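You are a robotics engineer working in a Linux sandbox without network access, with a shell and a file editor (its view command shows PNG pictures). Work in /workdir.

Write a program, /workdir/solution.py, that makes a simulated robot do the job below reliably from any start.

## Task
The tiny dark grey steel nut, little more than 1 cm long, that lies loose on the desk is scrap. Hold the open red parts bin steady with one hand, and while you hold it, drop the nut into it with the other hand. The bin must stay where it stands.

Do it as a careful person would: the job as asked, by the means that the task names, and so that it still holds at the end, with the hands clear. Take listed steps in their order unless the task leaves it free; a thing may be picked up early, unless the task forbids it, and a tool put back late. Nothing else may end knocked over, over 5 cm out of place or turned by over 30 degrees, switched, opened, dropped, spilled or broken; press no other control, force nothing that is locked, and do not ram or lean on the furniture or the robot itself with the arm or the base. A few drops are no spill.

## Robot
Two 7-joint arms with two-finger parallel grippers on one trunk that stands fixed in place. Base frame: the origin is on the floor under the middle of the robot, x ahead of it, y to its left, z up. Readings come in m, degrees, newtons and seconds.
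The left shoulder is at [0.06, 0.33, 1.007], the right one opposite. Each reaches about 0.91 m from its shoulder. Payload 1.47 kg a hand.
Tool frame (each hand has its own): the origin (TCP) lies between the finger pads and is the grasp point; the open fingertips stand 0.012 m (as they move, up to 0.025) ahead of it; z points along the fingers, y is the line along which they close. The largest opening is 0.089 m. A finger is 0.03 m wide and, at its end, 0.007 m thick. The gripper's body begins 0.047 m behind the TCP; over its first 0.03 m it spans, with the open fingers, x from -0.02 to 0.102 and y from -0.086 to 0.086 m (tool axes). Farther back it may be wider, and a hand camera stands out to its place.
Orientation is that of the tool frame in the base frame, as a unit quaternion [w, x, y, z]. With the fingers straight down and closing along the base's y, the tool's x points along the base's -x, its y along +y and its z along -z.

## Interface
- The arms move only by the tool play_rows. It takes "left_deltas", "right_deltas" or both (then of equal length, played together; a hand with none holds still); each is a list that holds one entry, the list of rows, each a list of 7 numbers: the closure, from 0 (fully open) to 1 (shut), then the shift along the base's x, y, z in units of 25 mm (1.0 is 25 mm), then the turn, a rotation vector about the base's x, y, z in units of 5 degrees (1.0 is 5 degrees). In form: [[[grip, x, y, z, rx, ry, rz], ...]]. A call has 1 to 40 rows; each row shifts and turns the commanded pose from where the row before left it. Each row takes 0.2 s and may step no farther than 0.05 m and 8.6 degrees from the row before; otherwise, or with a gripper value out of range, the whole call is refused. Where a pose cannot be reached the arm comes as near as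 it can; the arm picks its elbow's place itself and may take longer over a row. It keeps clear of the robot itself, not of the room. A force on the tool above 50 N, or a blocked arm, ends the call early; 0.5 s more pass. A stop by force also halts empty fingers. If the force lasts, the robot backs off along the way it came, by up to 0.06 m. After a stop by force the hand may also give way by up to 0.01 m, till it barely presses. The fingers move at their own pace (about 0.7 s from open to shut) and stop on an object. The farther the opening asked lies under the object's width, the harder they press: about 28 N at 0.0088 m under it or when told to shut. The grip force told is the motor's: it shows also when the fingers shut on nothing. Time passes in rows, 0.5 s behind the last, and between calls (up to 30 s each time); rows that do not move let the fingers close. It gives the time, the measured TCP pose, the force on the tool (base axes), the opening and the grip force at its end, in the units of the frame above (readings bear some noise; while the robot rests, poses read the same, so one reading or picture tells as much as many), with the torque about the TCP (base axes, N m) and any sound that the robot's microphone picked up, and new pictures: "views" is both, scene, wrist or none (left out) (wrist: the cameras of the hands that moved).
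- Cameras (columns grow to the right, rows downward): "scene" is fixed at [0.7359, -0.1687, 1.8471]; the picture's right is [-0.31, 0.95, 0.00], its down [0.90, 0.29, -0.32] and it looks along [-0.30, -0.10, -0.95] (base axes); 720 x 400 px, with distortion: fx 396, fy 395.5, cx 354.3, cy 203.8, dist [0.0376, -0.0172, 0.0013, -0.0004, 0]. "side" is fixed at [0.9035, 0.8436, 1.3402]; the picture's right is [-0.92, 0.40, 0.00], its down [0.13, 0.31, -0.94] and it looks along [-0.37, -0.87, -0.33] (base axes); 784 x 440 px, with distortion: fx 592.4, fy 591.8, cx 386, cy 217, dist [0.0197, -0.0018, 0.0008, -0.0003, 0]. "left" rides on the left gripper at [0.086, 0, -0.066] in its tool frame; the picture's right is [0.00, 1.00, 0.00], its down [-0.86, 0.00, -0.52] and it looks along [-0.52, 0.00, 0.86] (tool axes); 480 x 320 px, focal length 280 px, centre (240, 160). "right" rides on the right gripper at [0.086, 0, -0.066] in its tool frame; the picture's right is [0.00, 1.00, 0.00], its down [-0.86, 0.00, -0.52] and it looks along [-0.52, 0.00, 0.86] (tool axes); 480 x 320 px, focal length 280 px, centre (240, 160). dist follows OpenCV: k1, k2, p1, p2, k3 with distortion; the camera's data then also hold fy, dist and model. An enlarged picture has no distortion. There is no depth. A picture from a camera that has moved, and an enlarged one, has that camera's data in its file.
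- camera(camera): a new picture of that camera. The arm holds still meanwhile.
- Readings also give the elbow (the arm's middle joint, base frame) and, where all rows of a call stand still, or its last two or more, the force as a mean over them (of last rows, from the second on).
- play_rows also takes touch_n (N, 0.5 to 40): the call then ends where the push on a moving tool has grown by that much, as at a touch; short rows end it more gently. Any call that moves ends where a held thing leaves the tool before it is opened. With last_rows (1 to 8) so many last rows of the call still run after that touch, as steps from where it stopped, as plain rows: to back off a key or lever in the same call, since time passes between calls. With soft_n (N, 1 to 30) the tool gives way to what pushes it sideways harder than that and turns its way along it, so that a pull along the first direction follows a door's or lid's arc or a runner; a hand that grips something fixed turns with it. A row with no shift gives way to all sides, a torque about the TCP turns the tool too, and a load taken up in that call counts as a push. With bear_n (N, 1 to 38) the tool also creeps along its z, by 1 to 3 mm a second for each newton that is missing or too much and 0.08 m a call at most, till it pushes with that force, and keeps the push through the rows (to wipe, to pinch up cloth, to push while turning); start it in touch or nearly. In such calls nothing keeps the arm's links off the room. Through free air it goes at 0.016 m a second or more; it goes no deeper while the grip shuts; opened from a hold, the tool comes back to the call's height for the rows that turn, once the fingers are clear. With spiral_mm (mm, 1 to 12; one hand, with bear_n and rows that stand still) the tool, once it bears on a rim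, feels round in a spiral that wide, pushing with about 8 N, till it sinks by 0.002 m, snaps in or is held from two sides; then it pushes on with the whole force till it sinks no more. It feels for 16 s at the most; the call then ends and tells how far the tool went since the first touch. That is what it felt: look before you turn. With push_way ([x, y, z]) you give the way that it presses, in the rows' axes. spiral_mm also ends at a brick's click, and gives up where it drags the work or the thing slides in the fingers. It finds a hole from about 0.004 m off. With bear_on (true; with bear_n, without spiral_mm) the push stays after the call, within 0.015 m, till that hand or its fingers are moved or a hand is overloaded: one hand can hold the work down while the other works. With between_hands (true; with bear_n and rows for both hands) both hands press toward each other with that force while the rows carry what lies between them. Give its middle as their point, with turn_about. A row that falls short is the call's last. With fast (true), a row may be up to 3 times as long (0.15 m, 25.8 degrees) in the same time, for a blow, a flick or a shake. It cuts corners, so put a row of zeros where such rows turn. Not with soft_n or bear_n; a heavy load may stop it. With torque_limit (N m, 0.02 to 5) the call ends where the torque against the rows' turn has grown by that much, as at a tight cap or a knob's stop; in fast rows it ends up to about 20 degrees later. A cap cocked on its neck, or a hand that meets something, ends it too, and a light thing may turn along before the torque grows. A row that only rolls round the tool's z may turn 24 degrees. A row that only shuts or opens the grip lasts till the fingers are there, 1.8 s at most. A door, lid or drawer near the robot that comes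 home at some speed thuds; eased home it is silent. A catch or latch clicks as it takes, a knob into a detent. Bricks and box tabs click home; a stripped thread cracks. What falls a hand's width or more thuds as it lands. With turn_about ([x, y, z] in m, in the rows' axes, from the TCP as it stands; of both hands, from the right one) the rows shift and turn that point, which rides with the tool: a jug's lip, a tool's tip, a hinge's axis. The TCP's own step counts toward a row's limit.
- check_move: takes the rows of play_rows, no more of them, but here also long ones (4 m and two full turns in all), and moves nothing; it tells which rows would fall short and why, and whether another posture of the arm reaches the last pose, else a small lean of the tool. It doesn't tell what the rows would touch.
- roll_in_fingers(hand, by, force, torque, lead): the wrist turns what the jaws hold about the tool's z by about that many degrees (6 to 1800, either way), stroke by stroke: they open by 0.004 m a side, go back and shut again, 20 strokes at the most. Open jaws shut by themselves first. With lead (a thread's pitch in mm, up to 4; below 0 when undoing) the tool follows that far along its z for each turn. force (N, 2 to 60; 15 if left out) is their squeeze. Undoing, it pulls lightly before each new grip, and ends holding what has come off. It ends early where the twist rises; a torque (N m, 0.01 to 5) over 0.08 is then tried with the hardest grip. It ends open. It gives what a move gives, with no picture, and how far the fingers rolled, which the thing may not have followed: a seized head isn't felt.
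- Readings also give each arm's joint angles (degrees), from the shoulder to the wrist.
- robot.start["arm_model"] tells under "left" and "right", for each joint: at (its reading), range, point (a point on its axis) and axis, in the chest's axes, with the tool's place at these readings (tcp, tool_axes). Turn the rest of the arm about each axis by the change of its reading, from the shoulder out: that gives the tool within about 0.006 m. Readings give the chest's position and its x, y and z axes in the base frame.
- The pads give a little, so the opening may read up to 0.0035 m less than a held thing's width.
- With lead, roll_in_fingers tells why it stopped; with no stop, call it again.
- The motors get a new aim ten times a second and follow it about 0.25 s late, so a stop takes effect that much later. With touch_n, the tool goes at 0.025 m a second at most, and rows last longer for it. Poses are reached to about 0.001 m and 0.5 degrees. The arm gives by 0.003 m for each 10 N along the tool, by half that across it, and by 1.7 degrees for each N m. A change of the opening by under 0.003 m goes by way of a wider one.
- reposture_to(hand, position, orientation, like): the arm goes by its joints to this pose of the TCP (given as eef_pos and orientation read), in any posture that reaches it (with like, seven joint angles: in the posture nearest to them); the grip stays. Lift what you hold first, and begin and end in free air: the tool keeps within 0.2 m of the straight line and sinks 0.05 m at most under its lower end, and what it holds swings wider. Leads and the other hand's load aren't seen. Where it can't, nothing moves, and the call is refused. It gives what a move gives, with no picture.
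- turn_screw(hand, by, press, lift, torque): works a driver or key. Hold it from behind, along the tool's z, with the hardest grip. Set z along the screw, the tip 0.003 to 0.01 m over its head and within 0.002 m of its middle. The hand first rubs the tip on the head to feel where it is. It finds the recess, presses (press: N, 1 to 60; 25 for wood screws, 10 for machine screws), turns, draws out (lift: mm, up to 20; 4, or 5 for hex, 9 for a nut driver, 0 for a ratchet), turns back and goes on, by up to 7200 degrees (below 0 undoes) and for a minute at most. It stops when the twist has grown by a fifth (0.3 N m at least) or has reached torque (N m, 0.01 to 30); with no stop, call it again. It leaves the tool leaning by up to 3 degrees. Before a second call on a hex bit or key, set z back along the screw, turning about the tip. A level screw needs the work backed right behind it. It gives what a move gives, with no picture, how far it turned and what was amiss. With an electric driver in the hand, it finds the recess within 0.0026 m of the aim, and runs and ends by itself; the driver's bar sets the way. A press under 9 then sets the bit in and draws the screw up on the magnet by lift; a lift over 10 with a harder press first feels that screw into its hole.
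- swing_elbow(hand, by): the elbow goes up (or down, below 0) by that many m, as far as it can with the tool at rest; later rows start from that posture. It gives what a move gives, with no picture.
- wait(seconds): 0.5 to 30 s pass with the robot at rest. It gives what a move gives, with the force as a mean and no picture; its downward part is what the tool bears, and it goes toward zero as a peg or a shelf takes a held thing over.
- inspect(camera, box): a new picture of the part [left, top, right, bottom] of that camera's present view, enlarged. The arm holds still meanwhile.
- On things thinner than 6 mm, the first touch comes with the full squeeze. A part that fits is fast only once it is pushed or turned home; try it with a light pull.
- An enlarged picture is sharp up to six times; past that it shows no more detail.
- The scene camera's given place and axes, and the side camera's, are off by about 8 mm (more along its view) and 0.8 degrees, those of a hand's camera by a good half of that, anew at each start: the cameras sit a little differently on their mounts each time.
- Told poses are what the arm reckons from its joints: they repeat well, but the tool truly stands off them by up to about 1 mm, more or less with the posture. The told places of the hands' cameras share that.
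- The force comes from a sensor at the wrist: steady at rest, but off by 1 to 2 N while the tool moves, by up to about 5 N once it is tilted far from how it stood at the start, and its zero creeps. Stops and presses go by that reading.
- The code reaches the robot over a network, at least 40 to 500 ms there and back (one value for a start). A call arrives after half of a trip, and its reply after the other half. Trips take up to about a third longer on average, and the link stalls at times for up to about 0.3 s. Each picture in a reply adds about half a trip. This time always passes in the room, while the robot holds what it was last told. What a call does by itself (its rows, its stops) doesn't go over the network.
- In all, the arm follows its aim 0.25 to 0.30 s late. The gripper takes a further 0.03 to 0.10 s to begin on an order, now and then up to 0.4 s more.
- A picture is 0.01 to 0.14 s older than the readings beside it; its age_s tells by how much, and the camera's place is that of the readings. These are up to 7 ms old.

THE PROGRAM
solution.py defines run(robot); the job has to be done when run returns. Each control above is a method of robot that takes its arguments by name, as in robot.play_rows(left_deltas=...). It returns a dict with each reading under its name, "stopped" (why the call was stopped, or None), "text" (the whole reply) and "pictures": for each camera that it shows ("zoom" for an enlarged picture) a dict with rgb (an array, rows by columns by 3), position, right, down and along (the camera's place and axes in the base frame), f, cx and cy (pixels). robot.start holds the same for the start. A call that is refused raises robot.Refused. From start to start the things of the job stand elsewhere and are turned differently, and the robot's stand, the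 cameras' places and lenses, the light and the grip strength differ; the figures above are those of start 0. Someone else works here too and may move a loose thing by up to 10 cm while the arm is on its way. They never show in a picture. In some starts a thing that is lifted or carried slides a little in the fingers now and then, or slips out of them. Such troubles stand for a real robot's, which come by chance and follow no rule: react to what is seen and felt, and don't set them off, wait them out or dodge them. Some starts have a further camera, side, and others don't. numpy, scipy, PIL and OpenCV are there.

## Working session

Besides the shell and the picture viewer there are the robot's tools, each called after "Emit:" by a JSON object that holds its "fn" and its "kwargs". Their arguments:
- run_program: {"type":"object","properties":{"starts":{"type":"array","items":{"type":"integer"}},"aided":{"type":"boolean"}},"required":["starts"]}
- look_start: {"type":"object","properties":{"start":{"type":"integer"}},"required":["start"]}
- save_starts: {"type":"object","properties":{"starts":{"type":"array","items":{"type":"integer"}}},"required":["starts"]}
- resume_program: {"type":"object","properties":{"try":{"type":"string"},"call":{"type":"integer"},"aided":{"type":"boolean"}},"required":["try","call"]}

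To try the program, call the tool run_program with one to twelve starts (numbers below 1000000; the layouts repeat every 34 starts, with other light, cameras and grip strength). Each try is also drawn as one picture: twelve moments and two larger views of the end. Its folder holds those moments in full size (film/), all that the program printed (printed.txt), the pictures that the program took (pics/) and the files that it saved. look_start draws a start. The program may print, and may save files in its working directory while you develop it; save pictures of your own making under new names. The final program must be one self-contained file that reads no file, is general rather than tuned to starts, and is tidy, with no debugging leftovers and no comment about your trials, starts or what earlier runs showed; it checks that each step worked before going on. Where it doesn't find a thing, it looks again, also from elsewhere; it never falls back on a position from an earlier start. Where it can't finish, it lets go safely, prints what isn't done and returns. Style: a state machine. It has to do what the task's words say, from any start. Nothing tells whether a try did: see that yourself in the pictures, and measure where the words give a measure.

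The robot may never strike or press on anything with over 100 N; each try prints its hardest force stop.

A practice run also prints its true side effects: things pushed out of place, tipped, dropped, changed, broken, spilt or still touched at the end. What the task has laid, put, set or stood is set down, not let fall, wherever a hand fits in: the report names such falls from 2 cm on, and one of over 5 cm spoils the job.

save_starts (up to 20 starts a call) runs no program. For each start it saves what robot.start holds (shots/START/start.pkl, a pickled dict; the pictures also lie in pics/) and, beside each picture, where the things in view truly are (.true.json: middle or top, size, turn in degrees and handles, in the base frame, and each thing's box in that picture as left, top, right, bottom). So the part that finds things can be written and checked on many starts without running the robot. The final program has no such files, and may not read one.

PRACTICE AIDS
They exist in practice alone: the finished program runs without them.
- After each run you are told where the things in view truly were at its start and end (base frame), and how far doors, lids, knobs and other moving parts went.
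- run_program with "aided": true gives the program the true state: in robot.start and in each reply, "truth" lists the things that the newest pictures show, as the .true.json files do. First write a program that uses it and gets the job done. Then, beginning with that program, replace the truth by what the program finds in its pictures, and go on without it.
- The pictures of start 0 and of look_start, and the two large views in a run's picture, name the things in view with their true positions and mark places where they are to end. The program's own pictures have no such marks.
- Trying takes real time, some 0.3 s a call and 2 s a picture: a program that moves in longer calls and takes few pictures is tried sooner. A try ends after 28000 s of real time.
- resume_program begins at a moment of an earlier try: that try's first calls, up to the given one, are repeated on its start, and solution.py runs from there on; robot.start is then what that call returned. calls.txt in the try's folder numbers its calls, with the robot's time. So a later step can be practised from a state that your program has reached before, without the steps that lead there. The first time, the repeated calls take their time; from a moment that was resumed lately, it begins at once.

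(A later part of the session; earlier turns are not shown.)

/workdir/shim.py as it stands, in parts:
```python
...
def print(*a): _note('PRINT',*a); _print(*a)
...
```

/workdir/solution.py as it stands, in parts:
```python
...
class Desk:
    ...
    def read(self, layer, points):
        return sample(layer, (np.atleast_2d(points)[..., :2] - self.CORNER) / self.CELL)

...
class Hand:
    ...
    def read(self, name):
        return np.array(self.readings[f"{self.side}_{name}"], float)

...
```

View /workdir/runs/015_start372/film.png

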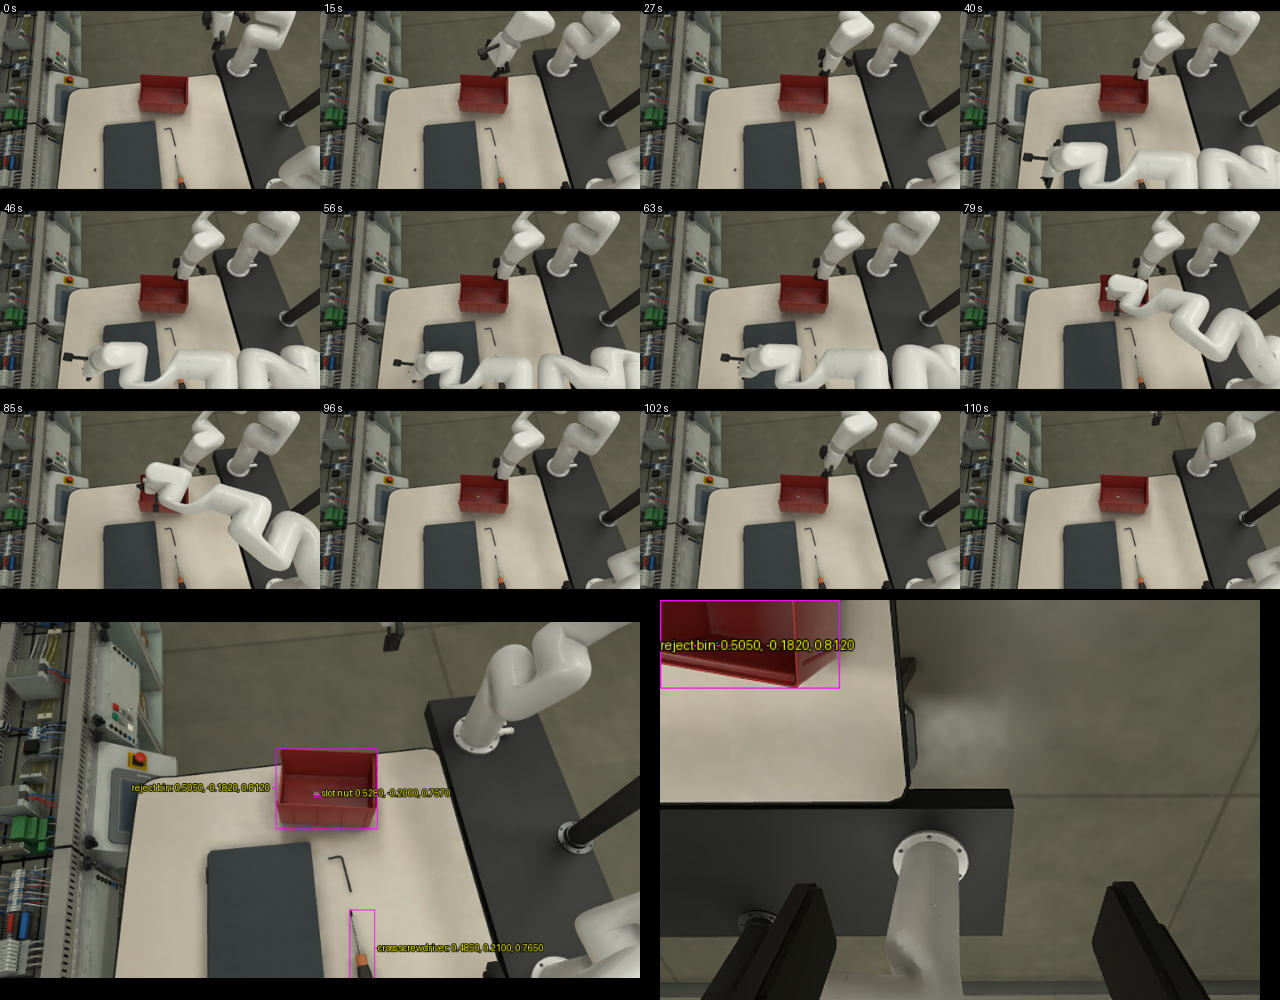

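Emit:
{"fn": "run_program", "kwargs": {"starts": [34002,51004,68007,85011,102012,119014,136018,153019,170021,187023,204024,221027]}}

```text
start 34002: the program ran to its end; ended at 118 s after 68 calls; force stops 0; side effects: none; picture: runs/016_start34002/film.png
truly, at the start (base frame, m): slot nut middle [0.574, -0.236, 0.753], turned -20.0 degrees; reject bin middle [0.616, 0.043, 0.812], turned -1.0 degrees
truly, at the end (base frame, m): slot nut middle [0.629, -0.008, 0.757], turned 5.0 degrees; reject bin middle [0.616, 0.043, 0.812], turned -1.0 degrees; panel clamp knob middle [0.376, -0.581, 0.794], turned to -0.0 degrees (shut 0.0, open 180.0); conveyor clamp knob middle [0.324, -0.581, 0.794], turned to 0.0 degrees (shut 0.0, open 180.0); emergency stop switch middle [0.411, -0.49, 0.725], slid to 0.0 (shut 0.0, open 0.006); green start button middle [0.282, -0.554, 0.746], slid to -0.0 (shut 0.0, open 0.002); red stop button middle [0.249, -0.554, 0.746], slid to -0.0 (shut 0.0, open 0.002); mode key switch middle [0.249, -0.527, 0.727], turned to 0.0 degrees (shut 0.0, open 90.0); grey reset button middle [0.282, -0.544, 0.72], slid to -0.0 (shut 0.0, open 0.002)
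truly, parts that move: panel clamp knob turns from 0 (shut) to 180 (open) degrees: -0 at the start, -0 to -0 on the way, -0 at the end; conveyor clamp knob turns from 0 (shut) to 180 (open) degrees: 0 at the start, 0 to 0 on the way, 0 at the end; emergency stop switch slides from 0 (shut) to 6 (open) mm: 0 at the start, 0 to 0 on the way, 0 at the end; green start button slides from 0 (shut) to 2 (open) mm: -0 at the start, -0 to -0 on the way, -0 at the end; red stop button slides from 0 (shut) to 2 (open) mm: -0 at the start, -0 to -0 on the way, -0 at the end; mode key switch turns from 0 (shut) to 90 (open) degrees: 0 at the start, 0 to 0 on the way, 0 at the end; grey reset button slides from 0 (shut) to 2 (open) mm: -0 at the start, -0 to -0 on the way, -0 at the end; laptop's lid turns from 0 (shut) to 130 (open) degrees: -0 at the start, -0 to -0 on the way, -0 at the end
Done: the nut is in the bin, and the bin stands where it stood.

start 51004: the program ran to its end; ended at 109 s after 54 calls; force stops 0; side effects: none; picture: runs/016_start51004/film.png
truly, at the start (base frame, m): slot nut middle [0.622, -0.331, 0.753], turned 59.0 degrees; reject bin middle [0.655, -0.097, 0.812], turned -173.0 degrees
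truly, at the end (base frame, m): slot nut middle [0.687, -0.117, 0.757], turned -172.0 degrees; reject bin middle [0.655, -0.097, 0.812], turned -173.0 degrees; conveyor clamp knob middle [0.374, -0.631, 0.794], turned to 0.0 degrees (shut 0.0, open 180.0); panel clamp knob middle [0.426, -0.631, 0.794], turned to -0.0 degrees (shut 0.0, open 180.0); green start button middle [0.332, -0.604, 0.746], slid to -0.0 (shut 0.0, open 0.002); emergency stop switch middle [0.461, -0.54, 0.725], slid to 0.0 (shut 0.0, open 0.006); red stop button middle [0.299, -0.604, 0.746], slid to -0.0 (shut 0.0, open 0.002); mode key switch middle [0.299, -0.577, 0.727], turned to 0.0 degrees (shut 0.0, open 90.0)
truly, parts that move: conveyor clamp knob turns from 0 (shut) to 180 (open) degrees: 0 at the start, 0 to 0 on the way, 0 at the end; panel clamp knob turns from 0 (shut) to 180 (open) degrees: -0 at the start, -0 to -0 on the way, -0 at the end; green start button slides from 0 (shut) to 2 (open) mm: -0 at the start, -0 to -0 on the way, -0 at the end; emergency stop switch slides from 0 (shut) to 6 (open) mm: 0 at the start, 0 to 0 on the way, 0 at the end; red stop button slides from 0 (shut) to 2 (open) mm: -0 at the start, -0 to -0 on the way, -0 at the end; mode key switch turns from 0 (shut) to 90 (open) degrees: 0 at the start, 0 to 0 on the way, 0 at the end; laptop's lid turns from 0 (shut) to 130 (open) degrees: -0 at the start, -0 to -0 on the way, -0 at the end; handling clamp knob turns from 0 (shut) to 180 (open) degrees: 0 at the start, 0 to 0 on the way, 0 at the end
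Done: the nut is in the bin, and the bin stands where it stood.

start 68007: the program ran to its end; ended at 101 s after 54 calls; force stops 0; side effects: none; picture: runs/016_start68007/film.png
truly, at the start (base frame, m): slot nut middle [0.695, -0.427, 0.753], turned -169.0 degrees; reject bin middle [0.631, 0.097, 0.812], turned 110.0 degrees; emergency stop switch middle [0.411, -0.49, 0.725], slid to 0.0 (shut 0.0, open 0.006)
truly, at the end (base frame, m): slot nut middle [0.631, 0.098, 0.757], turned 114.0 degrees; reject bin middle [0.631, 0.096, 0.812], turned 110.0 degrees; panel clamp knob middle [0.376, -0.581, 0.794], turned to -0.0 degrees (shut 0.0, open 180.0); conveyor clamp knob middle [0.324, -0.581, 0.794], turned to 0.0 degrees (shut 0.0, open 180.0); emergency stop switch middle [0.411, -0.49, 0.725], slid to 0.0 (shut 0.0, open 0.006); green start button middle [0.282, -0.554, 0.746], slid to -0.0 (shut 0.0, open 0.002); red stop button middle [0.249, -0.554, 0.746], slid to -0.0 (shut 0.0, open 0.002); mode key switch middle [0.249, -0.527, 0.727], turned to 0.0 degrees (shut 0.0, open 90.0); grey reset button middle [0.282, -0.544, 0.72], slid to -0.0 (shut 0.0, open 0.002)
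truly, parts that move: emergency stop switch slides from 0 (shut) to 6 (open) mm: 0 at the start, 0 to 0 on the way, 0 at the end; panel clamp knob turns from 0 (shut) to 180 (open) degrees: -0 at the start, -0 to -0 on the way, -0 at the end; conveyor clamp knob turns from 0 (shut) to 180 (open) degrees: 0 at the start, 0 to 0 on the way, 0 at the end; green start button slides from 0 (shut) to 2 (open) mm: -0 at the start, -0 to -0 on the way, -0 at the end; red stop button slides from 0 (shut) to 2 (open) mm: -0 at the start, -0 to -0 on the way, -0 at the end; mode key switch turns from 0 (shut) to 90 (open) degrees: 0 at the start, 0 to 0 on the way, 0 at the end; grey reset button slides from 0 (shut) to 2 (open) mm: -0 at the start, -0 to -0 on the way, -0 at the end; handling clamp knob turns from 0 (shut) to 180 (open) degrees: 0 at the start, 0 to 0 on the way, 0 at the end
Done: the nut is in the bin, and the bin stands where it stood.

start 85011: the program ran to its end; ended at 161 s after 75 calls; force stops 0; side effects: none; picture: runs/016_start85011/film.png
truly, at the start (base frame, m): slot nut middle [0.549, -0.288, 0.753], turned -82.0 degrees; reject bin middle [0.6, -0.1, 0.812], turned 180.0 degrees
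truly, at the end (base frame, m): slot nut middle [0.589, -0.125, 0.757], turned 0.0 degrees; reject bin middle [0.6, -0.1, 0.812], turned -180.0 degrees; panel clamp knob middle [0.376, -0.581, 0.794], turned to -0.0 degrees (shut 0.0, open 180.0); conveyor clamp knob middle [0.324, -0.581, 0.794], turned to 0.0 degrees (shut 0.0, open 180.0); emergency stop switch middle [0.411, -0.49, 0.725], slid to 0.0 (shut 0.0, open 0.006); green start button middle [0.282, -0.554, 0.746], slid to -0.0 (shut 0.0, open 0.002); red stop button middle [0.249, -0.554, 0.746], slid to -0.0 (shut 0.0, open 0.002); mode key switch middle [0.249, -0.527, 0.727], turned to 0.0 degrees (shut 0.0, open 90.0); grey reset button middle [0.282, -0.544, 0.72], slid to -0.0 (shut 0.0, open 0.002)
truly, parts that move: panel clamp knob turns from 0 (shut) to 180 (open) degrees: -0 at the start, -0 to -0 on the way, -0 at the end; conveyor clamp knob turns from 0 (shut) to 180 (open) degrees: 0 at the start, 0 to 0 on the way, 0 at the end; emergency stop switch slides from 0 (shut) to 6 (open) mm: 0 at the start, 0 to 0 on the way, 0 at the end; green start button slides from 0 (shut) to 2 (open) mm: -0 at the start, -0 to -0 on the way, -0 at the end; red stop button slides from 0 (shut) to 2 (open) mm: -0 at the start, -0 to -0 on the way, -0 at the end; mode key switch turns from 0 (shut) to 90 (open) degrees: 0 at the start, 0 to 0 on the way, 0 at the end; grey reset button slides from 0 (shut) to 2 (open) mm: -0 at the start, -0 to -0 on the way, -0 at the end; laptop's lid turns from 0 (shut) to 130 (open) degrees: -0 at the start, -0 to -0 on the way, -0 at the end
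carry_nut: stopped in row 10 (right hand): the held thing left the tool; the commanded pose is now the measured one
The nut slipped out of the fingers.
Done: the nut is in the bin, and the bin stands where it stood.

start 102012: the program ran to its end; ended at 156 s after 83 calls; force stops 0; side effects: none; picture: runs/016_start102012/film.png
truly, at the start (base frame, m): slot nut middle [0.636, -0.39, 0.753], turned -145.0 degrees; reject bin middle [0.592, -0.148, 0.812], turned 163.0 degrees
truly, at the end (base frame, m): slot nut middle [0.582, -0.169, 0.758], turned -18.0 degrees; reject bin middle [0.592, -0.148, 0.812], turned 163.0 degrees; panel clamp knob middle [0.376, -0.581, 0.794], turned to -0.0 degrees (shut 0.0, open 180.0); conveyor clamp knob middle [0.324, -0.581, 0.794], turned to 0.0 degrees (shut 0.0, open 180.0); emergency stop switch middle [0.411, -0.49, 0.725], slid to 0.0 (shut 0.0, open 0.006); green start button middle [0.282, -0.554, 0.746], slid to -0.0 (shut 0.0, open 0.002); red stop button middle [0.249, -0.554, 0.746], slid to -0.0 (shut 0.0, open 0.002); mode key switch middle [0.249, -0.527, 0.727], turned to 0.0 degrees (shut 0.0, open 90.0); grey reset button middle [0.282, -0.544, 0.72], slid to -0.0 (shut 0.0, open 0.002)
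truly, parts that move: panel clamp knob turns from 0 (shut) to 180 (open) degrees: -0 at the start, -0 to -0 on the way, -0 at the end; conveyor clamp knob turns from 0 (shut) to 180 (open) degrees: 0 at the start, 0 to 0 on the way, 0 at the end; emergency stop switch slides from 0 (shut) to 6 (open) mm: 0 at the start, 0 to 0 on the way, 0 at the end; green start button slides from 0 (shut) to 2 (open) mm: -0 at the start, -0 to -0 on the way, -0 at the end; red stop button slides from 0 (shut) to 2 (open) mm: -0 at the start, -0 to -0 on the way, -0 at the end; mode key switch turns from 0 (shut) to 90 (open) degrees: 0 at the start, 0 to 0 on the way, 0 at the end; grey reset button slides from 0 (shut) to 2 (open) mm: -0 at the start, -0 to -0 on the way, -0 at the end; laptop's lid turns from 0 (shut) to 130 (open) degrees: -0 at the start, -0 to -0 on the way, -0 at the end
The nut slipped out of the fingers.
Done: the nut is in the bin, and the bin stands where it stood.

start 119014: the program ran to its end; ended at 112 s after 54 calls; force stops 0; side effects: none; picture: runs/016_start119014/film.png
truly, at the start (base frame, m): slot nut middle [0.635, -0.29, 0.753], turned 76.0 degrees; reject bin middle [0.589, -0.038, 0.812], turned -155.0 degrees; panel clamp knob middle [0.376, -0.581, 0.794], turned to -0.0 degrees (shut 0.0, open 180.0); conveyor clamp knob middle [0.324, -0.581, 0.794], turned to 0.0 degrees (shut 0.0, open 180.0); emergency stop switch middle [0.411, -0.49, 0.725], slid to 0.0 (shut 0.0, open 0.006)
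truly, at the end (base frame, m): slot nut middle [0.604, -0.003, 0.757], turned 26.0 degrees; reject bin middle [0.588, -0.038, 0.812], turned -154.0 degrees; panel clamp knob middle [0.376, -0.581, 0.794], turned to -0.0 degrees (shut 0.0, open 180.0); conveyor clamp knob middle [0.324, -0.581, 0.794], turned to 0.0 degrees (shut 0.0, open 180.0); emergency stop switch middle [0.411, -0.49, 0.725], slid to 0.0 (shut 0.0, open 0.006); green start button middle [0.282, -0.554, 0.746], slid to -0.0 (shut 0.0, open 0.002); red stop button middle [0.249, -0.554, 0.746], slid to -0.0 (shut 0.0, open 0.002); mode key switch middle [0.249, -0.527, 0.727], turned to 0.0 degrees (shut 0.0, open 90.0); grey reset button middle [0.282, -0.544, 0.72], slid to -0.0 (shut 0.0, open 0.002)
truly, parts that move: panel clamp knob turns from 0 (shut) to 180 (open) degrees: -0 at the start, -0 to -0 on the way, -0 at the end; conveyor clamp knob turns from 0 (shut) to 180 (open) degrees: 0 at the start, 0 to 0 on the way, 0 at the end; emergency stop switch slides from 0 (shut) to 6 (open) mm: 0 at the start, 0 to 0 on the way, 0 at the end; green start button slides from 0 (shut) to 2 (open) mm: -0 at the start, -0 to -0 on the way, -0 at the end; red stop button slides from 0 (shut) to 2 (open) mm: -0 at the start, -0 to -0 on the way, -0 at the end; mode key switch turns from 0 (shut) to 90 (open) degrees: 0 at the start, 0 to 0 on the way, 0 at the end; handling clamp knob turns from 0 (shut) to 180 (open) degrees: 0 at the start, 0 to 0 on the way, 0 at the end; feed clamp knob turns from 0 (shut) to 180 (open) degrees: -0 at the start, -0 to -0 on the way, -0 at the end
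Done: the nut is in the bin, and the bin stands where it stood.

start 136018: the program ran to its end; ended at 129 s after 68 calls; force stops 0; side effects: none; picture: runs/016_start136018/film.png
truly, at the start (base frame, m): slot nut middle [0.572, -0.312, 0.753], turned -100.0 degrees; reject bin middle [0.613, -0.034, 0.812], turned 1.0 degrees; conveyor clamp knob middle [0.374, -0.531, 0.794], turned to 0.0 degrees (shut 0.0, open 180.0); panel clamp knob middle [0.426, -0.531, 0.794], turned to -0.0 degrees (shut 0.0, open 180.0); emergency stop switch middle [0.461, -0.44, 0.725], slid to 0.0 (shut 0.0, open 0.006); green start button middle [0.332, -0.504, 0.746], slid to -0.0 (shut 0.0, open 0.002); red stop button middle [0.299, -0.504, 0.746], slid to -0.0 (shut 0.0, open 0.002); mode key switch middle [0.299, -0.477, 0.727], turned to 0.0 degrees (shut 0.0, open 90.0); grey reset button middle [0.332, -0.494, 0.72], slid to -0.0 (shut 0.0, open 0.002)
truly, at the end (base frame, m): slot nut middle [0.631, -0.083, 0.757], turned 178.0 degrees; reject bin middle [0.612, -0.034, 0.812], turned 2.0 degrees; conveyor clamp knob middle [0.374, -0.531, 0.794], turned to 0.0 degrees (shut 0.0, open 180.0); panel clamp knob middle [0.426, -0.531, 0.794], turned to -0.0 degrees (shut 0.0, open 180.0); green start button middle [0.332, -0.504, 0.746], slid to -0.0 (shut 0.0, open 0.002); red stop button middle [0.299, -0.504, 0.746], slid to -0.0 (shut 0.0, open 0.002); mode key switch middle [0.299, -0.477, 0.727], turned to 0.0 degrees (shut 0.0, open 90.0); emergency stop switch middle [0.461, -0.44, 0.725], slid to 0.0 (shut 0.0, open 0.006); grey reset button middle [0.332, -0.494, 0.72], slid to -0.0 (shut 0.0, open 0.002)
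truly, parts that move: conveyor clamp knob turns from 0 (shut) to 180 (open) degrees: 0 at the start, 0 to 0 on the way, 0 at the end; panel clamp knob turns from 0 (shut) to 180 (open) degrees: -0 at the start, -0 to -0 on the way, -0 at the end; emergency stop switch slides from 0 (shut) to 6 (open) mm: 0 at the start, 0 to 0 on the way, 0 at the end; green start button slides from 0 (shut) to 2 (open) mm: -0 at the start, -0 to -0 on the way, -0 at the end; red stop button slides from 0 (shut) to 2 (open) mm: -0 at the start, -0 to -0 on the way, -0 at the end; mode key switch turns from 0 (shut) to 90 (open) degrees: 0 at the start, 0 to 0 on the way, 0 at the end; grey reset button slides from 0 (shut) to 2 (open) mm: -0 at the start, -0 to -0 on the way, -0 at the end; handling clamp knob turns from 0 (shut) to 180 (open) degrees: 0 at the start, 0 to 0 on the way, 0 at the end
Done: the nut is in the bin, and the bin stands where it stood.

start 153019: the program ran to its end; ended at 196 s after 148 calls; force stops 0; side effects: none; picture: runs/016_start153019/film.png
truly, at the start (base frame, m): slot nut middle [0.661, -0.416, 0.753], turned 6.0 degrees; reject bin middle [0.585, -0.228, 0.812], turned 96.0 degrees; panel clamp knob middle [0.376, -0.631, 0.794], turned to -0.0 degrees (shut 0.0, open 180.0); conveyor clamp knob middle [0.324, -0.631, 0.794], turned to 0.0 degrees (shut 0.0, open 180.0)
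truly, at the end (base frame, m): slot nut middle [0.588, -0.247, 0.759], turned 122.0 degrees; reject bin middle [0.584, -0.228, 0.812], turned 95.0 degrees; panel clamp knob middle [0.376, -0.631, 0.794], turned to -0.0 degrees (shut 0.0, open 180.0); conveyor clamp knob middle [0.324, -0.631, 0.794], turned to 0.0 degrees (shut 0.0, open 180.0); emergency stop switch middle [0.411, -0.54, 0.725], slid to 0.0 (shut 0.0, open 0.006)
truly, parts that move: panel clamp knob turns from 0 (shut) to 180 (open) degrees: -0 at the start, -0 to -0 on the way, -0 at the end; conveyor clamp knob turns from 0 (shut) to 180 (open) degrees: 0 at the start, 0 to 0 on the way, 0 at the end; emergency stop switch slides from 0 (shut) to 6 (open) mm: 0 at the start, 0 to 0 on the way, 0 at the end; green start button slides from 0 (shut) to 2 (open) mm: -0 at the start, -0 to -0 on the way, -0 at the end; laptop's lid turns from 0 (shut) to 130 (open) degrees: -0 at the start, -0 to -0 on the way, -0 at the end; handling clamp knob turns from 0 (shut) to 180 (open) degrees: 0 at the start, 0 to 0 on the way, 0 at the end; feed clamp knob turns from 0 (shut) to 180 (open) degrees: -0 at the start, -0 to -0 on the way, -0 at the end; grey reset button slides from 0 (shut) to 2 (open) mm: -0 at the start, -0 to -0 on the way, -0 at the end
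grip_nut: stopped in row 12 (right hand): the held thing left the tool; the commanded pose is now the measured one
The nut slipped out of the fingers.
carry_nut: stopped in row 9 (right hand): the held thing left the tool; the commanded pose is now the measured one
The nut slipped out of the fingers.
Done: the nut is in the bin, and the bin stands where it stood.

start 170021: the program ran to its end; ended at 101 s after 52 calls; force stops 0; side effects: none; picture: runs/016_start170021/film.png
truly, at the start (base frame, m): slot nut middle [0.811, -0.353, 0.753], turned -125.0 degrees; reject bin middle [0.591, -0.043, 0.812], turned -169.0 degrees; panel clamp knob middle [0.376, -0.581, 0.794], turned to -0.0 degrees (shut 0.0, open 180.0); emergency stop switch middle [0.411, -0.49, 0.725], slid to 0.0 (shut 0.0, open 0.006); conveyor clamp knob middle [0.324, -0.581, 0.794], turned to 0.0 degrees (shut 0.0, open 180.0); green start button middle [0.282, -0.554, 0.746], slid to -0.0 (shut 0.0, open 0.002)
truly, at the end (base frame, m): slot nut middle [0.557, -0.059, 0.757], turned -172.0 degrees; reject bin middle [0.59, -0.044, 0.812], turned -169.0 degrees; panel clamp knob middle [0.376, -0.581, 0.794], turned to -0.0 degrees (shut 0.0, open 180.0); conveyor clamp knob middle [0.324, -0.581, 0.794], turned to 0.0 degrees (shut 0.0, open 180.0); emergency stop switch middle [0.411, -0.49, 0.725], slid to 0.0 (shut 0.0, open 0.006); green start button middle [0.282, -0.554, 0.746], slid to -0.0 (shut 0.0, open 0.002); red stop button middle [0.249, -0.554, 0.746], slid to -0.0 (shut 0.0, open 0.002); mode key switch middle [0.249, -0.527, 0.727], turned to 0.0 degrees (shut 0.0, open 90.0); grey reset button middle [0.282, -0.544, 0.72], slid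 to -0.0 (shut 0.0, open 0.002)
truly, parts that move: panel clamp knob turns from 0 (shut) to 180 (open) degrees: -0 at the start, -0 to -0 on the way, -0 at the end; emergency stop switch slides from 0 (shut) to 6 (open) mm: 0 at the start, 0 to 0 on the way, 0 at the end; conveyor clamp knob turns from 0 (shut) to 180 (open) degrees: 0 at the start, 0 to 0 on the way, 0 at the end; green start button slides from 0 (shut) to 2 (open) mm: -0 at the start, -0 to -0 on the way, -0 at the end; mode key switch turns from 0 (shut) to 90 (open) degrees: 0 at the start, 0 to 0 on the way, 0 at the end; grey reset button slides from 0 (shut) to 2 (open) mm: -0 at the start, -0 to -0 on the way, -0 at the end; laptop's lid turns from 0 (shut) to 130 (open) degrees: -0 at the start, -0 to -0 on the way, -0 at the end; red stop button slides from 0 (shut) to 2 (open) mm: -0 at the start, -0 to -0 on the way, -0 at the end
The nut slipped out of the fingers.
sight_nut: stopped in row 2 (right hand): the held thing left the tool; the commanded pose is now the measured one
Done: the nut is in the bin, and the bin stands where it stood.

start 187023: the program ran to its end; ended at 113 s after 55 calls; force stops 0; side effects: none; picture: runs/016_start187023/film.png
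truly, at the start (base frame, m): slot nut middle [0.6, -0.306, 0.753], turned 133.0 degrees; reject bin middle [0.602, -0.047, 0.812], turned 175.0 degrees
truly, at the end (base frame, m): slot nut middle [0.599, -0.072, 0.757], turned -5.0 degrees; reject bin middle [0.601, -0.047, 0.812], turned 175.0 degrees; panel clamp knob middle [0.376, -0.581, 0.794], turned to -0.0 degrees (shut 0.0, open 180.0); conveyor clamp knob middle [0.324, -0.581, 0.794], turned to 0.0 degrees (shut 0.0, open 180.0); emergency stop switch middle [0.411, -0.49, 0.725], slid to 0.0 (shut 0.0, open 0.006); green start button middle [0.282, -0.554, 0.746], slid to -0.0 (shut 0.0, open 0.002); red stop button middle [0.249, -0.554, 0.746], slid to -0.0 (shut 0.0, open 0.002); mode key switch middle [0.249, -0.527, 0.727], turned to 0.0 degrees (shut 0.0, open 90.0); grey reset button middle [0.282, -0.544, 0.72], slid to -0.0 (shut 0.0, open 0.002)
truly, parts that move: panel clamp knob turns from 0 (shut) to 180 (open) degrees: -0 at the start, -0 to -0 on the way, -0 at the end; conveyor clamp knob turns from 0 (shut) to 180 (open) degrees: 0 at the start, 0 to 0 on the way, 0 at the end; emergency stop switch slides from 0 (shut) to 6 (open) mm: 0 at the start, 0 to 0 on the way, 0 at the end; green start button slides from 0 (shut) to 2 (open) mm: -0 at the start, -0 to -0 on the way, -0 at the end; mode key switch turns from 0 (shut) to 90 (open) degrees: 0 at the start, 0 to 0 on the way, 0 at the end; grey reset button slides from 0 (shut) to 2 (open) mm: -0 at the start, -0 to -0 on the way, -0 at the end; laptop's lid turns from 0 (shut) to 130 (open) degrees: -0 at the start, -0 to -0 on the way, -0 at the end; handling clamp knob turns from 0 (shut) to 180 (open) degrees: 0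 at the start, 0 to 0 on the way, 0 at the end
Done: the nut is in the bin, and the bin stands where it stood.

start 204024: the program ran to its end; ended at 107 s after 60 calls; force stops 0; side effects: none; picture: runs/016_start204024/film.png
truly, at the start (base frame, m): slot nut middle [0.619, -0.386, 0.753], turned 118.0 degrees; reject bin middle [0.572, -0.112, 0.812], turned 167.0 degrees; panel clamp knob middle [0.376, -0.631, 0.794], turned to -0.0 degrees (shut 0.0, open 180.0); conveyor clamp knob middle [0.324, -0.631, 0.794], turned to 0.0 degrees (shut 0.0, open 180.0); emergency stop switch middle [0.411, -0.54, 0.725], slid to 0.0 (shut 0.0, open 0.006)
truly, at the end (base frame, m): slot nut middle [0.566, -0.136, 0.757], turned 172.0 degrees; reject bin middle [0.572, -0.112, 0.812], turned 166.0 degrees; panel clamp knob middle [0.376, -0.631, 0.794], turned to -0.0 degrees (shut 0.0, open 180.0); conveyor clamp knob middle [0.324, -0.631, 0.794], turned to 0.0 degrees (shut 0.0, open 180.0); emergency stop switch middle [0.411, -0.54, 0.725], slid to 0.0 (shut 0.0, open 0.006)
truly, parts that move: panel clamp knob turns from 0 (shut) to 180 (open) degrees: -0 at the start, -0 to -0 on the way, -0 at the end; conveyor clamp knob turns from 0 (shut) to 180 (open) degrees: 0 at the start, 0 to 0 on the way, 0 at the end; emergency stop switch slides from 0 (shut) to 6 (open) mm: 0 at the start, 0 to 0 on the way, 0 at the end; green start button slides from 0 (shut) to 2 (open) mm: -0 at the start, -0 to -0 on the way, -0 at the end; handling clamp knob turns from 0 (shut) to 180 (open) degrees: 0 at the start, 0 to 0 on the way, 0 at the end; grey reset button slides from 0 (shut) to 2 (open) mm: -0 at the start, -0 to -0 on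 the way, -0 at the end; laptop's lid turns from 0 (shut) to 130 (open) degrees: -0 at the start, -0 to -0 on the way, -0 at the end; mode key switch turns from 0 (shut) to 90 (open) degrees: 0 at the start, 0 to 0 on the way, 0 at the end
Done: the nut is in the bin, and the bin stands where it stood.

start 221027: the program ran to its end; ended at 99 s after 54 calls; force stops 0; side effects: none; picture: runs/016_start221027/film.png
truly, at the start (base frame, m): slot nut middle [0.561, -0.26, 0.753], turned -158.0 degrees; reject bin middle [0.619, 0.122, 0.812], turned -3.0 degrees
truly, at the end (base frame, m): slot nut middle [0.629, 0.074, 0.757], turned 169.0 degrees; reject bin middle [0.619, 0.122, 0.812], turned -4.0 degrees; panel clamp knob middle [0.376, -0.581, 0.794], turned to -0.0 degrees (shut 0.0, open 180.0); conveyor clamp knob middle [0.324, -0.581, 0.794], turned to 0.0 degrees (shut 0.0, open 180.0); emergency stop switch middle [0.411, -0.49, 0.725], slid to 0.0 (shut 0.0, open 0.006); green start button middle [0.282, -0.554, 0.746], slid to -0.0 (shut 0.0, open 0.002); red stop button middle [0.249, -0.554, 0.746], slid to -0.0 (shut 0.0, open 0.002); mode key switch middle [0.249, -0.527, 0.727], turned to 0.0 degrees (shut 0.0, open 90.0); grey reset button middle [0.282, -0.544, 0.72], slid to -0.0 (shut 0.0, open 0.002)
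truly, parts that move: panel clamp knob turns from 0 (shut) to 180 (open) degrees: -0 at the start, -0 to -0 on the way, -0 at the end; conveyor clamp knob turns from 0 (shut) to 180 (open) degrees: 0 at the start, 0 to 0 on the way, 0 at the end; emergency stop switch slides from 0 (shut) to 6 (open) mm: 0 at the start, 0 to 0 on the way, 0 at the end; green start button slides from 0 (shut) to 2 (open) mm: -0 at the start, -0 to -0 on the way, -0 at the end; red stop button slides from 0 (shut) to 2 (open) mm: -0 at the start, -0 to -0 on the way, -0 at the end; mode key switch turns from 0 (shut) to 90 (open) degrees: 0 at the start, 0 to 0 on the way, 0 at the end; laptop's lid turns from 0 (shut) to 130 (open) degrees: -0 at the start, -0 to -0 on the way, -0 at the end; handling clamp knob turns from 0 (shut) to 180 (open) degrees: 0 at the start, 0 to 0 on the way, 0 at the end
Done: the nut is in the bin, and the bin stands where it stood.
```

```bash
cd /workdir; cp solution.py final_016.py; python3 - <<'E'
import numpy as np
R={34002:((.616,.043,-1),(.616,.043,-1),(.629,-.008,.757)),51004:((.655,-.097,-173),(.655,-.097,-173),(.687,-.117,.757)),68007:((.631,.097,110),(.631,.096,110),(.631,.098,.757)),85011:((.6,-.1,180),(.6,-.1,180),(.589,-.125,.757)),102012:((.592,-.148,163),(.592,-.148,163),(.582,-.169,.758)),119014:((.589,-.038,-155),(.588,-.038,-154),(.604,-.003,.757)),136018:((.613,-.034,1),(.612,-.034,2),(.631,-.083,.757)),153019:((.585,-.228,96),(.584,-.228,95),(.588,-.247,.759)),170021:((.591,-.043,-169),(.59,-.044,-169),(.557,-.059,.757)),187023:((.602,-.047,175),(.601,-.047,175),(.599,-.072,.757)),204024:((.572,-.112,167),(.572,-.112,166),(.566,-.136,.757)),221027:((.619,.122,-3),(.619,.122,-4),(.629,.074,.757))}
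for k,(a,b,n) in R.items():
    y=np.radians(b[2]); d=np.subtract(n[:2],b[:2]); l=d@[[np.cos(y),-np.sin(y)],[np.sin(y),np.cos(y)]]
    print(k,'bin moved %.1f mm %d deg'%(1000*np.hypot(a[0]-b[0],a[1]-b[1]),b[2]-a[2]),'| nut inside walls by %.0f mm'%(1000*np.min([.072,.1145]-np.abs(l))))
E
head -c 600 runs/016_start153019/calls.txt; echo; wc -l runs/016_start153019/calls.txt; sed -n 55,150p runs/016_start153019/calls.txt | cut -c1-70 | paste - - | column -t -s$'\t' | cut -c1-150
```

```text
34002 bin moved 0.0 mm 0 deg | nut inside walls by 58 mm
51004 bin moved 0.0 mm 0 deg | nut inside walls by 43 mm
68007 bin moved 1.0 mm 0 deg | nut inside walls by 70 mm
85011 bin moved 0.0 mm 0 deg | nut inside walls by 61 mm
102012 bin moved 0.0 mm 0 deg | nut inside walls by 69 mm
119014 bin moved 1.0 mm 1 deg | nut inside walls by 42 mm
136018 bin moved 1.0 mm 1 deg | nut inside walls by 55 mm
153019 bin moved 1.0 mm -1 deg | nut inside walls by 53 mm
170021 bin moved 1.4 mm 0 deg | nut inside walls by 37 mm
187023 bin moved 1.0 mm 0 deg | nut inside walls by 72 mm
204024 bin moved 0.0 mm -1 deg | nut inside walls by 72 mm
221027 bin moved 0.0 mm -1 deg | nut inside walls by 59 mm
1 7.7 s reposture_to
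2 8.7 s play_rows
3 12.2 s reposture_to
4 13.2 s play_rows
5 13.4 s camera
6 17.3 s play_rows
7 17.4 s check_move
8 21.0 s play_rows
9 21.1 s camera
10 23.4 s play_rows
11 23.4 s camera
12 26.4 s play_rows
13 26.5 s camera
14 28.2 s play_rows
15 29.8 s play_rows
16 32.2 s reposture_to
17 33.2 s play_rows
18 33.3 s camera
19 34.2 s inspect
20 36.7 s play_rows
21 36.8 s check_move
22 39.4 s play_rows
23 39.4 s camera
24 39.5 s inspect
25 42.2 s play_rows
26 42.2 s camera
27 42.3 s inspect
28 45.1 s play_rows
29 46.9 s play_rows
30 48.7 s reposture_to
31 49.7 s play_rows
32 4
148 runs/016_start153019/calls.txtbash: column: command not found
```

View /workdir/runs/016_start153019/film.png

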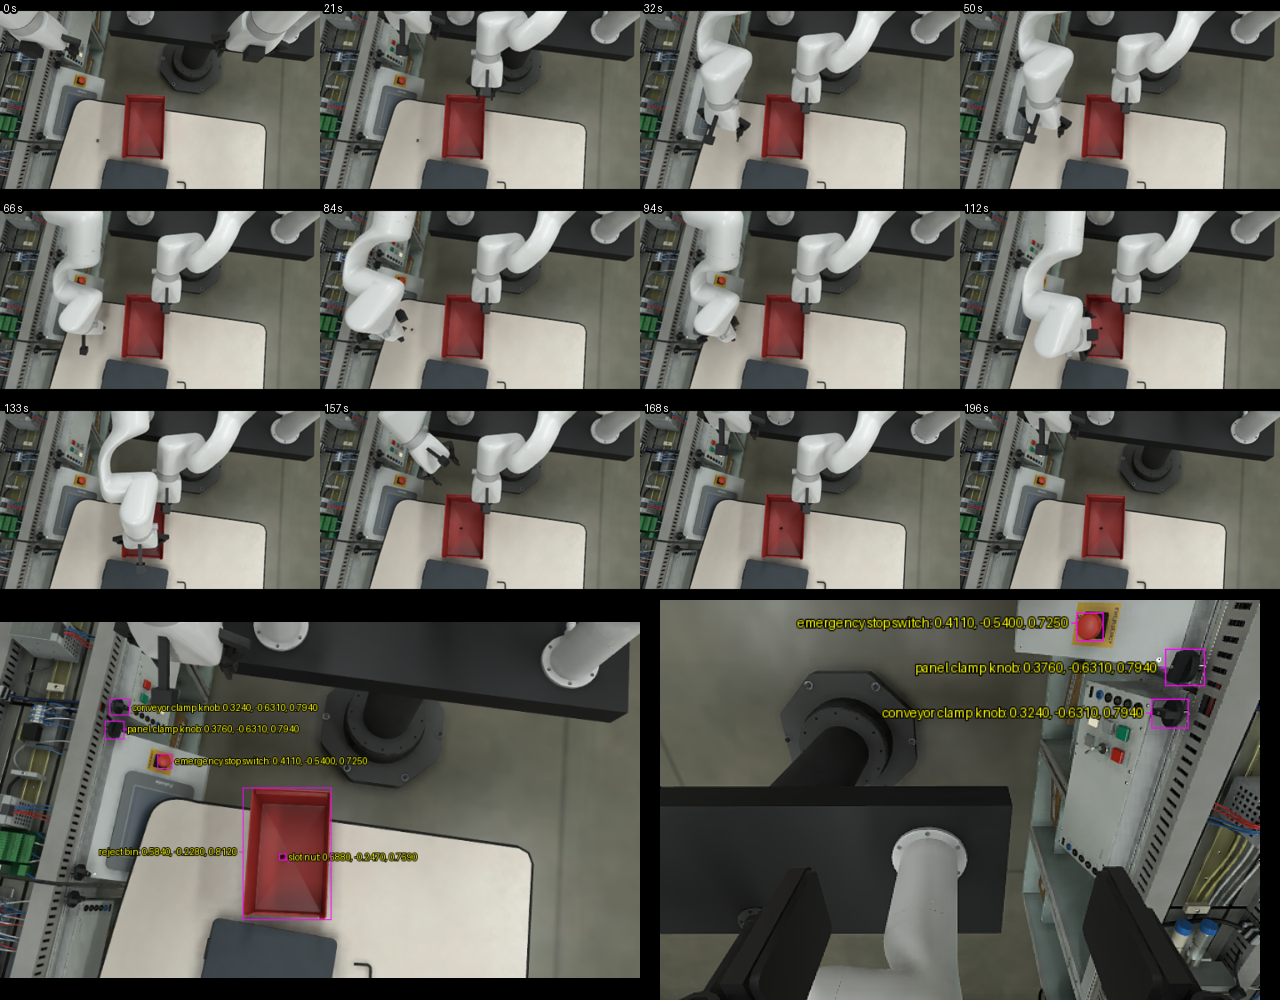

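View /workdir/runs/016_start170021/film.png

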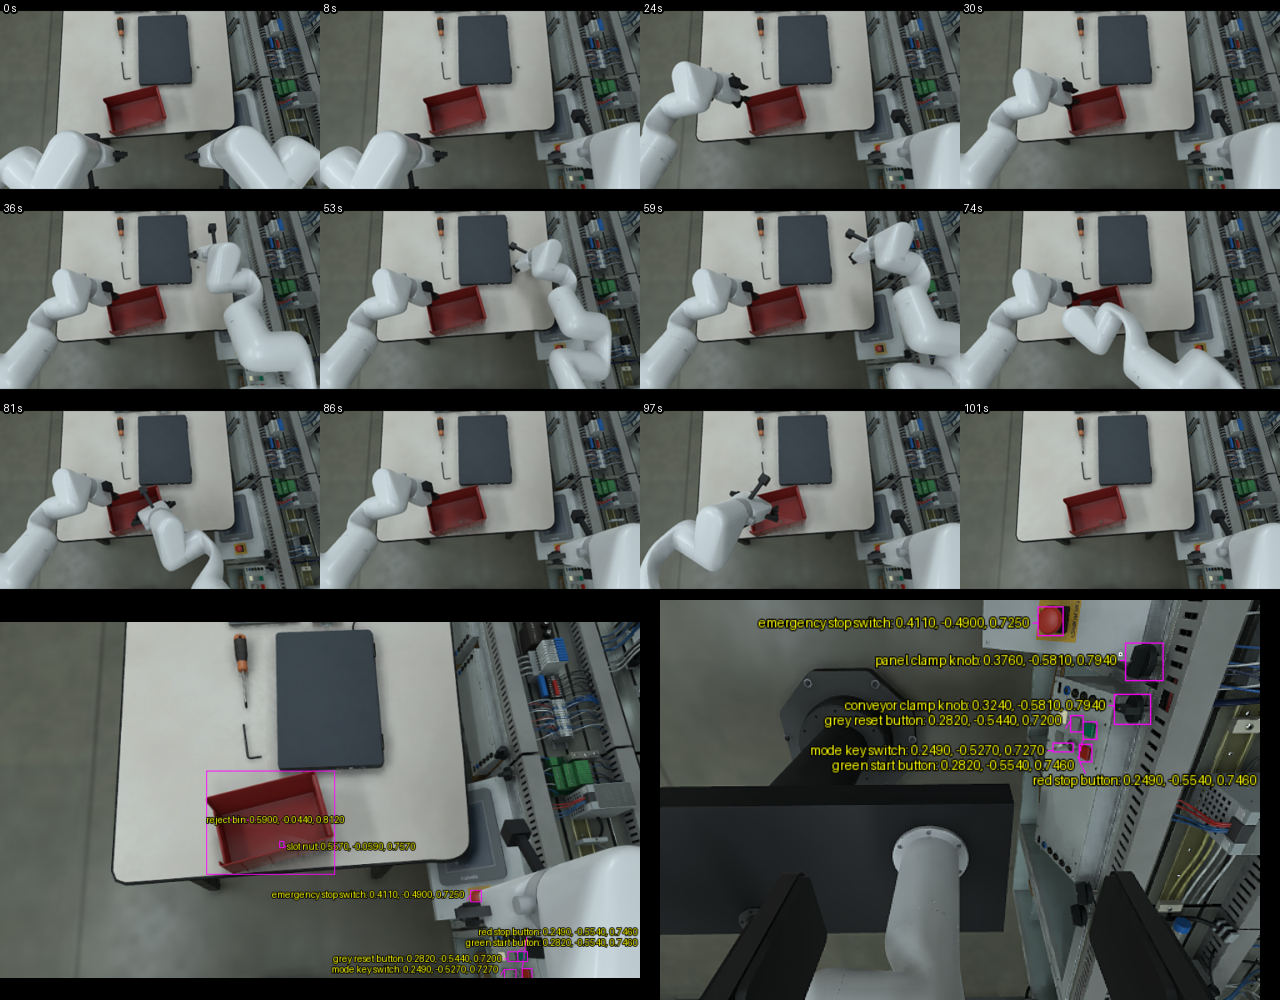

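```bash
cd /workdir && cmp solution.py final_016.py && echo identical && python3 -c "import ast;ast.parse(open('solution.py').read());print('parses')" && wc -l solution.py && grep -nE "open\(|pickle|truth|imwrite|\.save\(|TODO|debug" solution.py | head
```

```text
identical
parses
1676 solution.py
```

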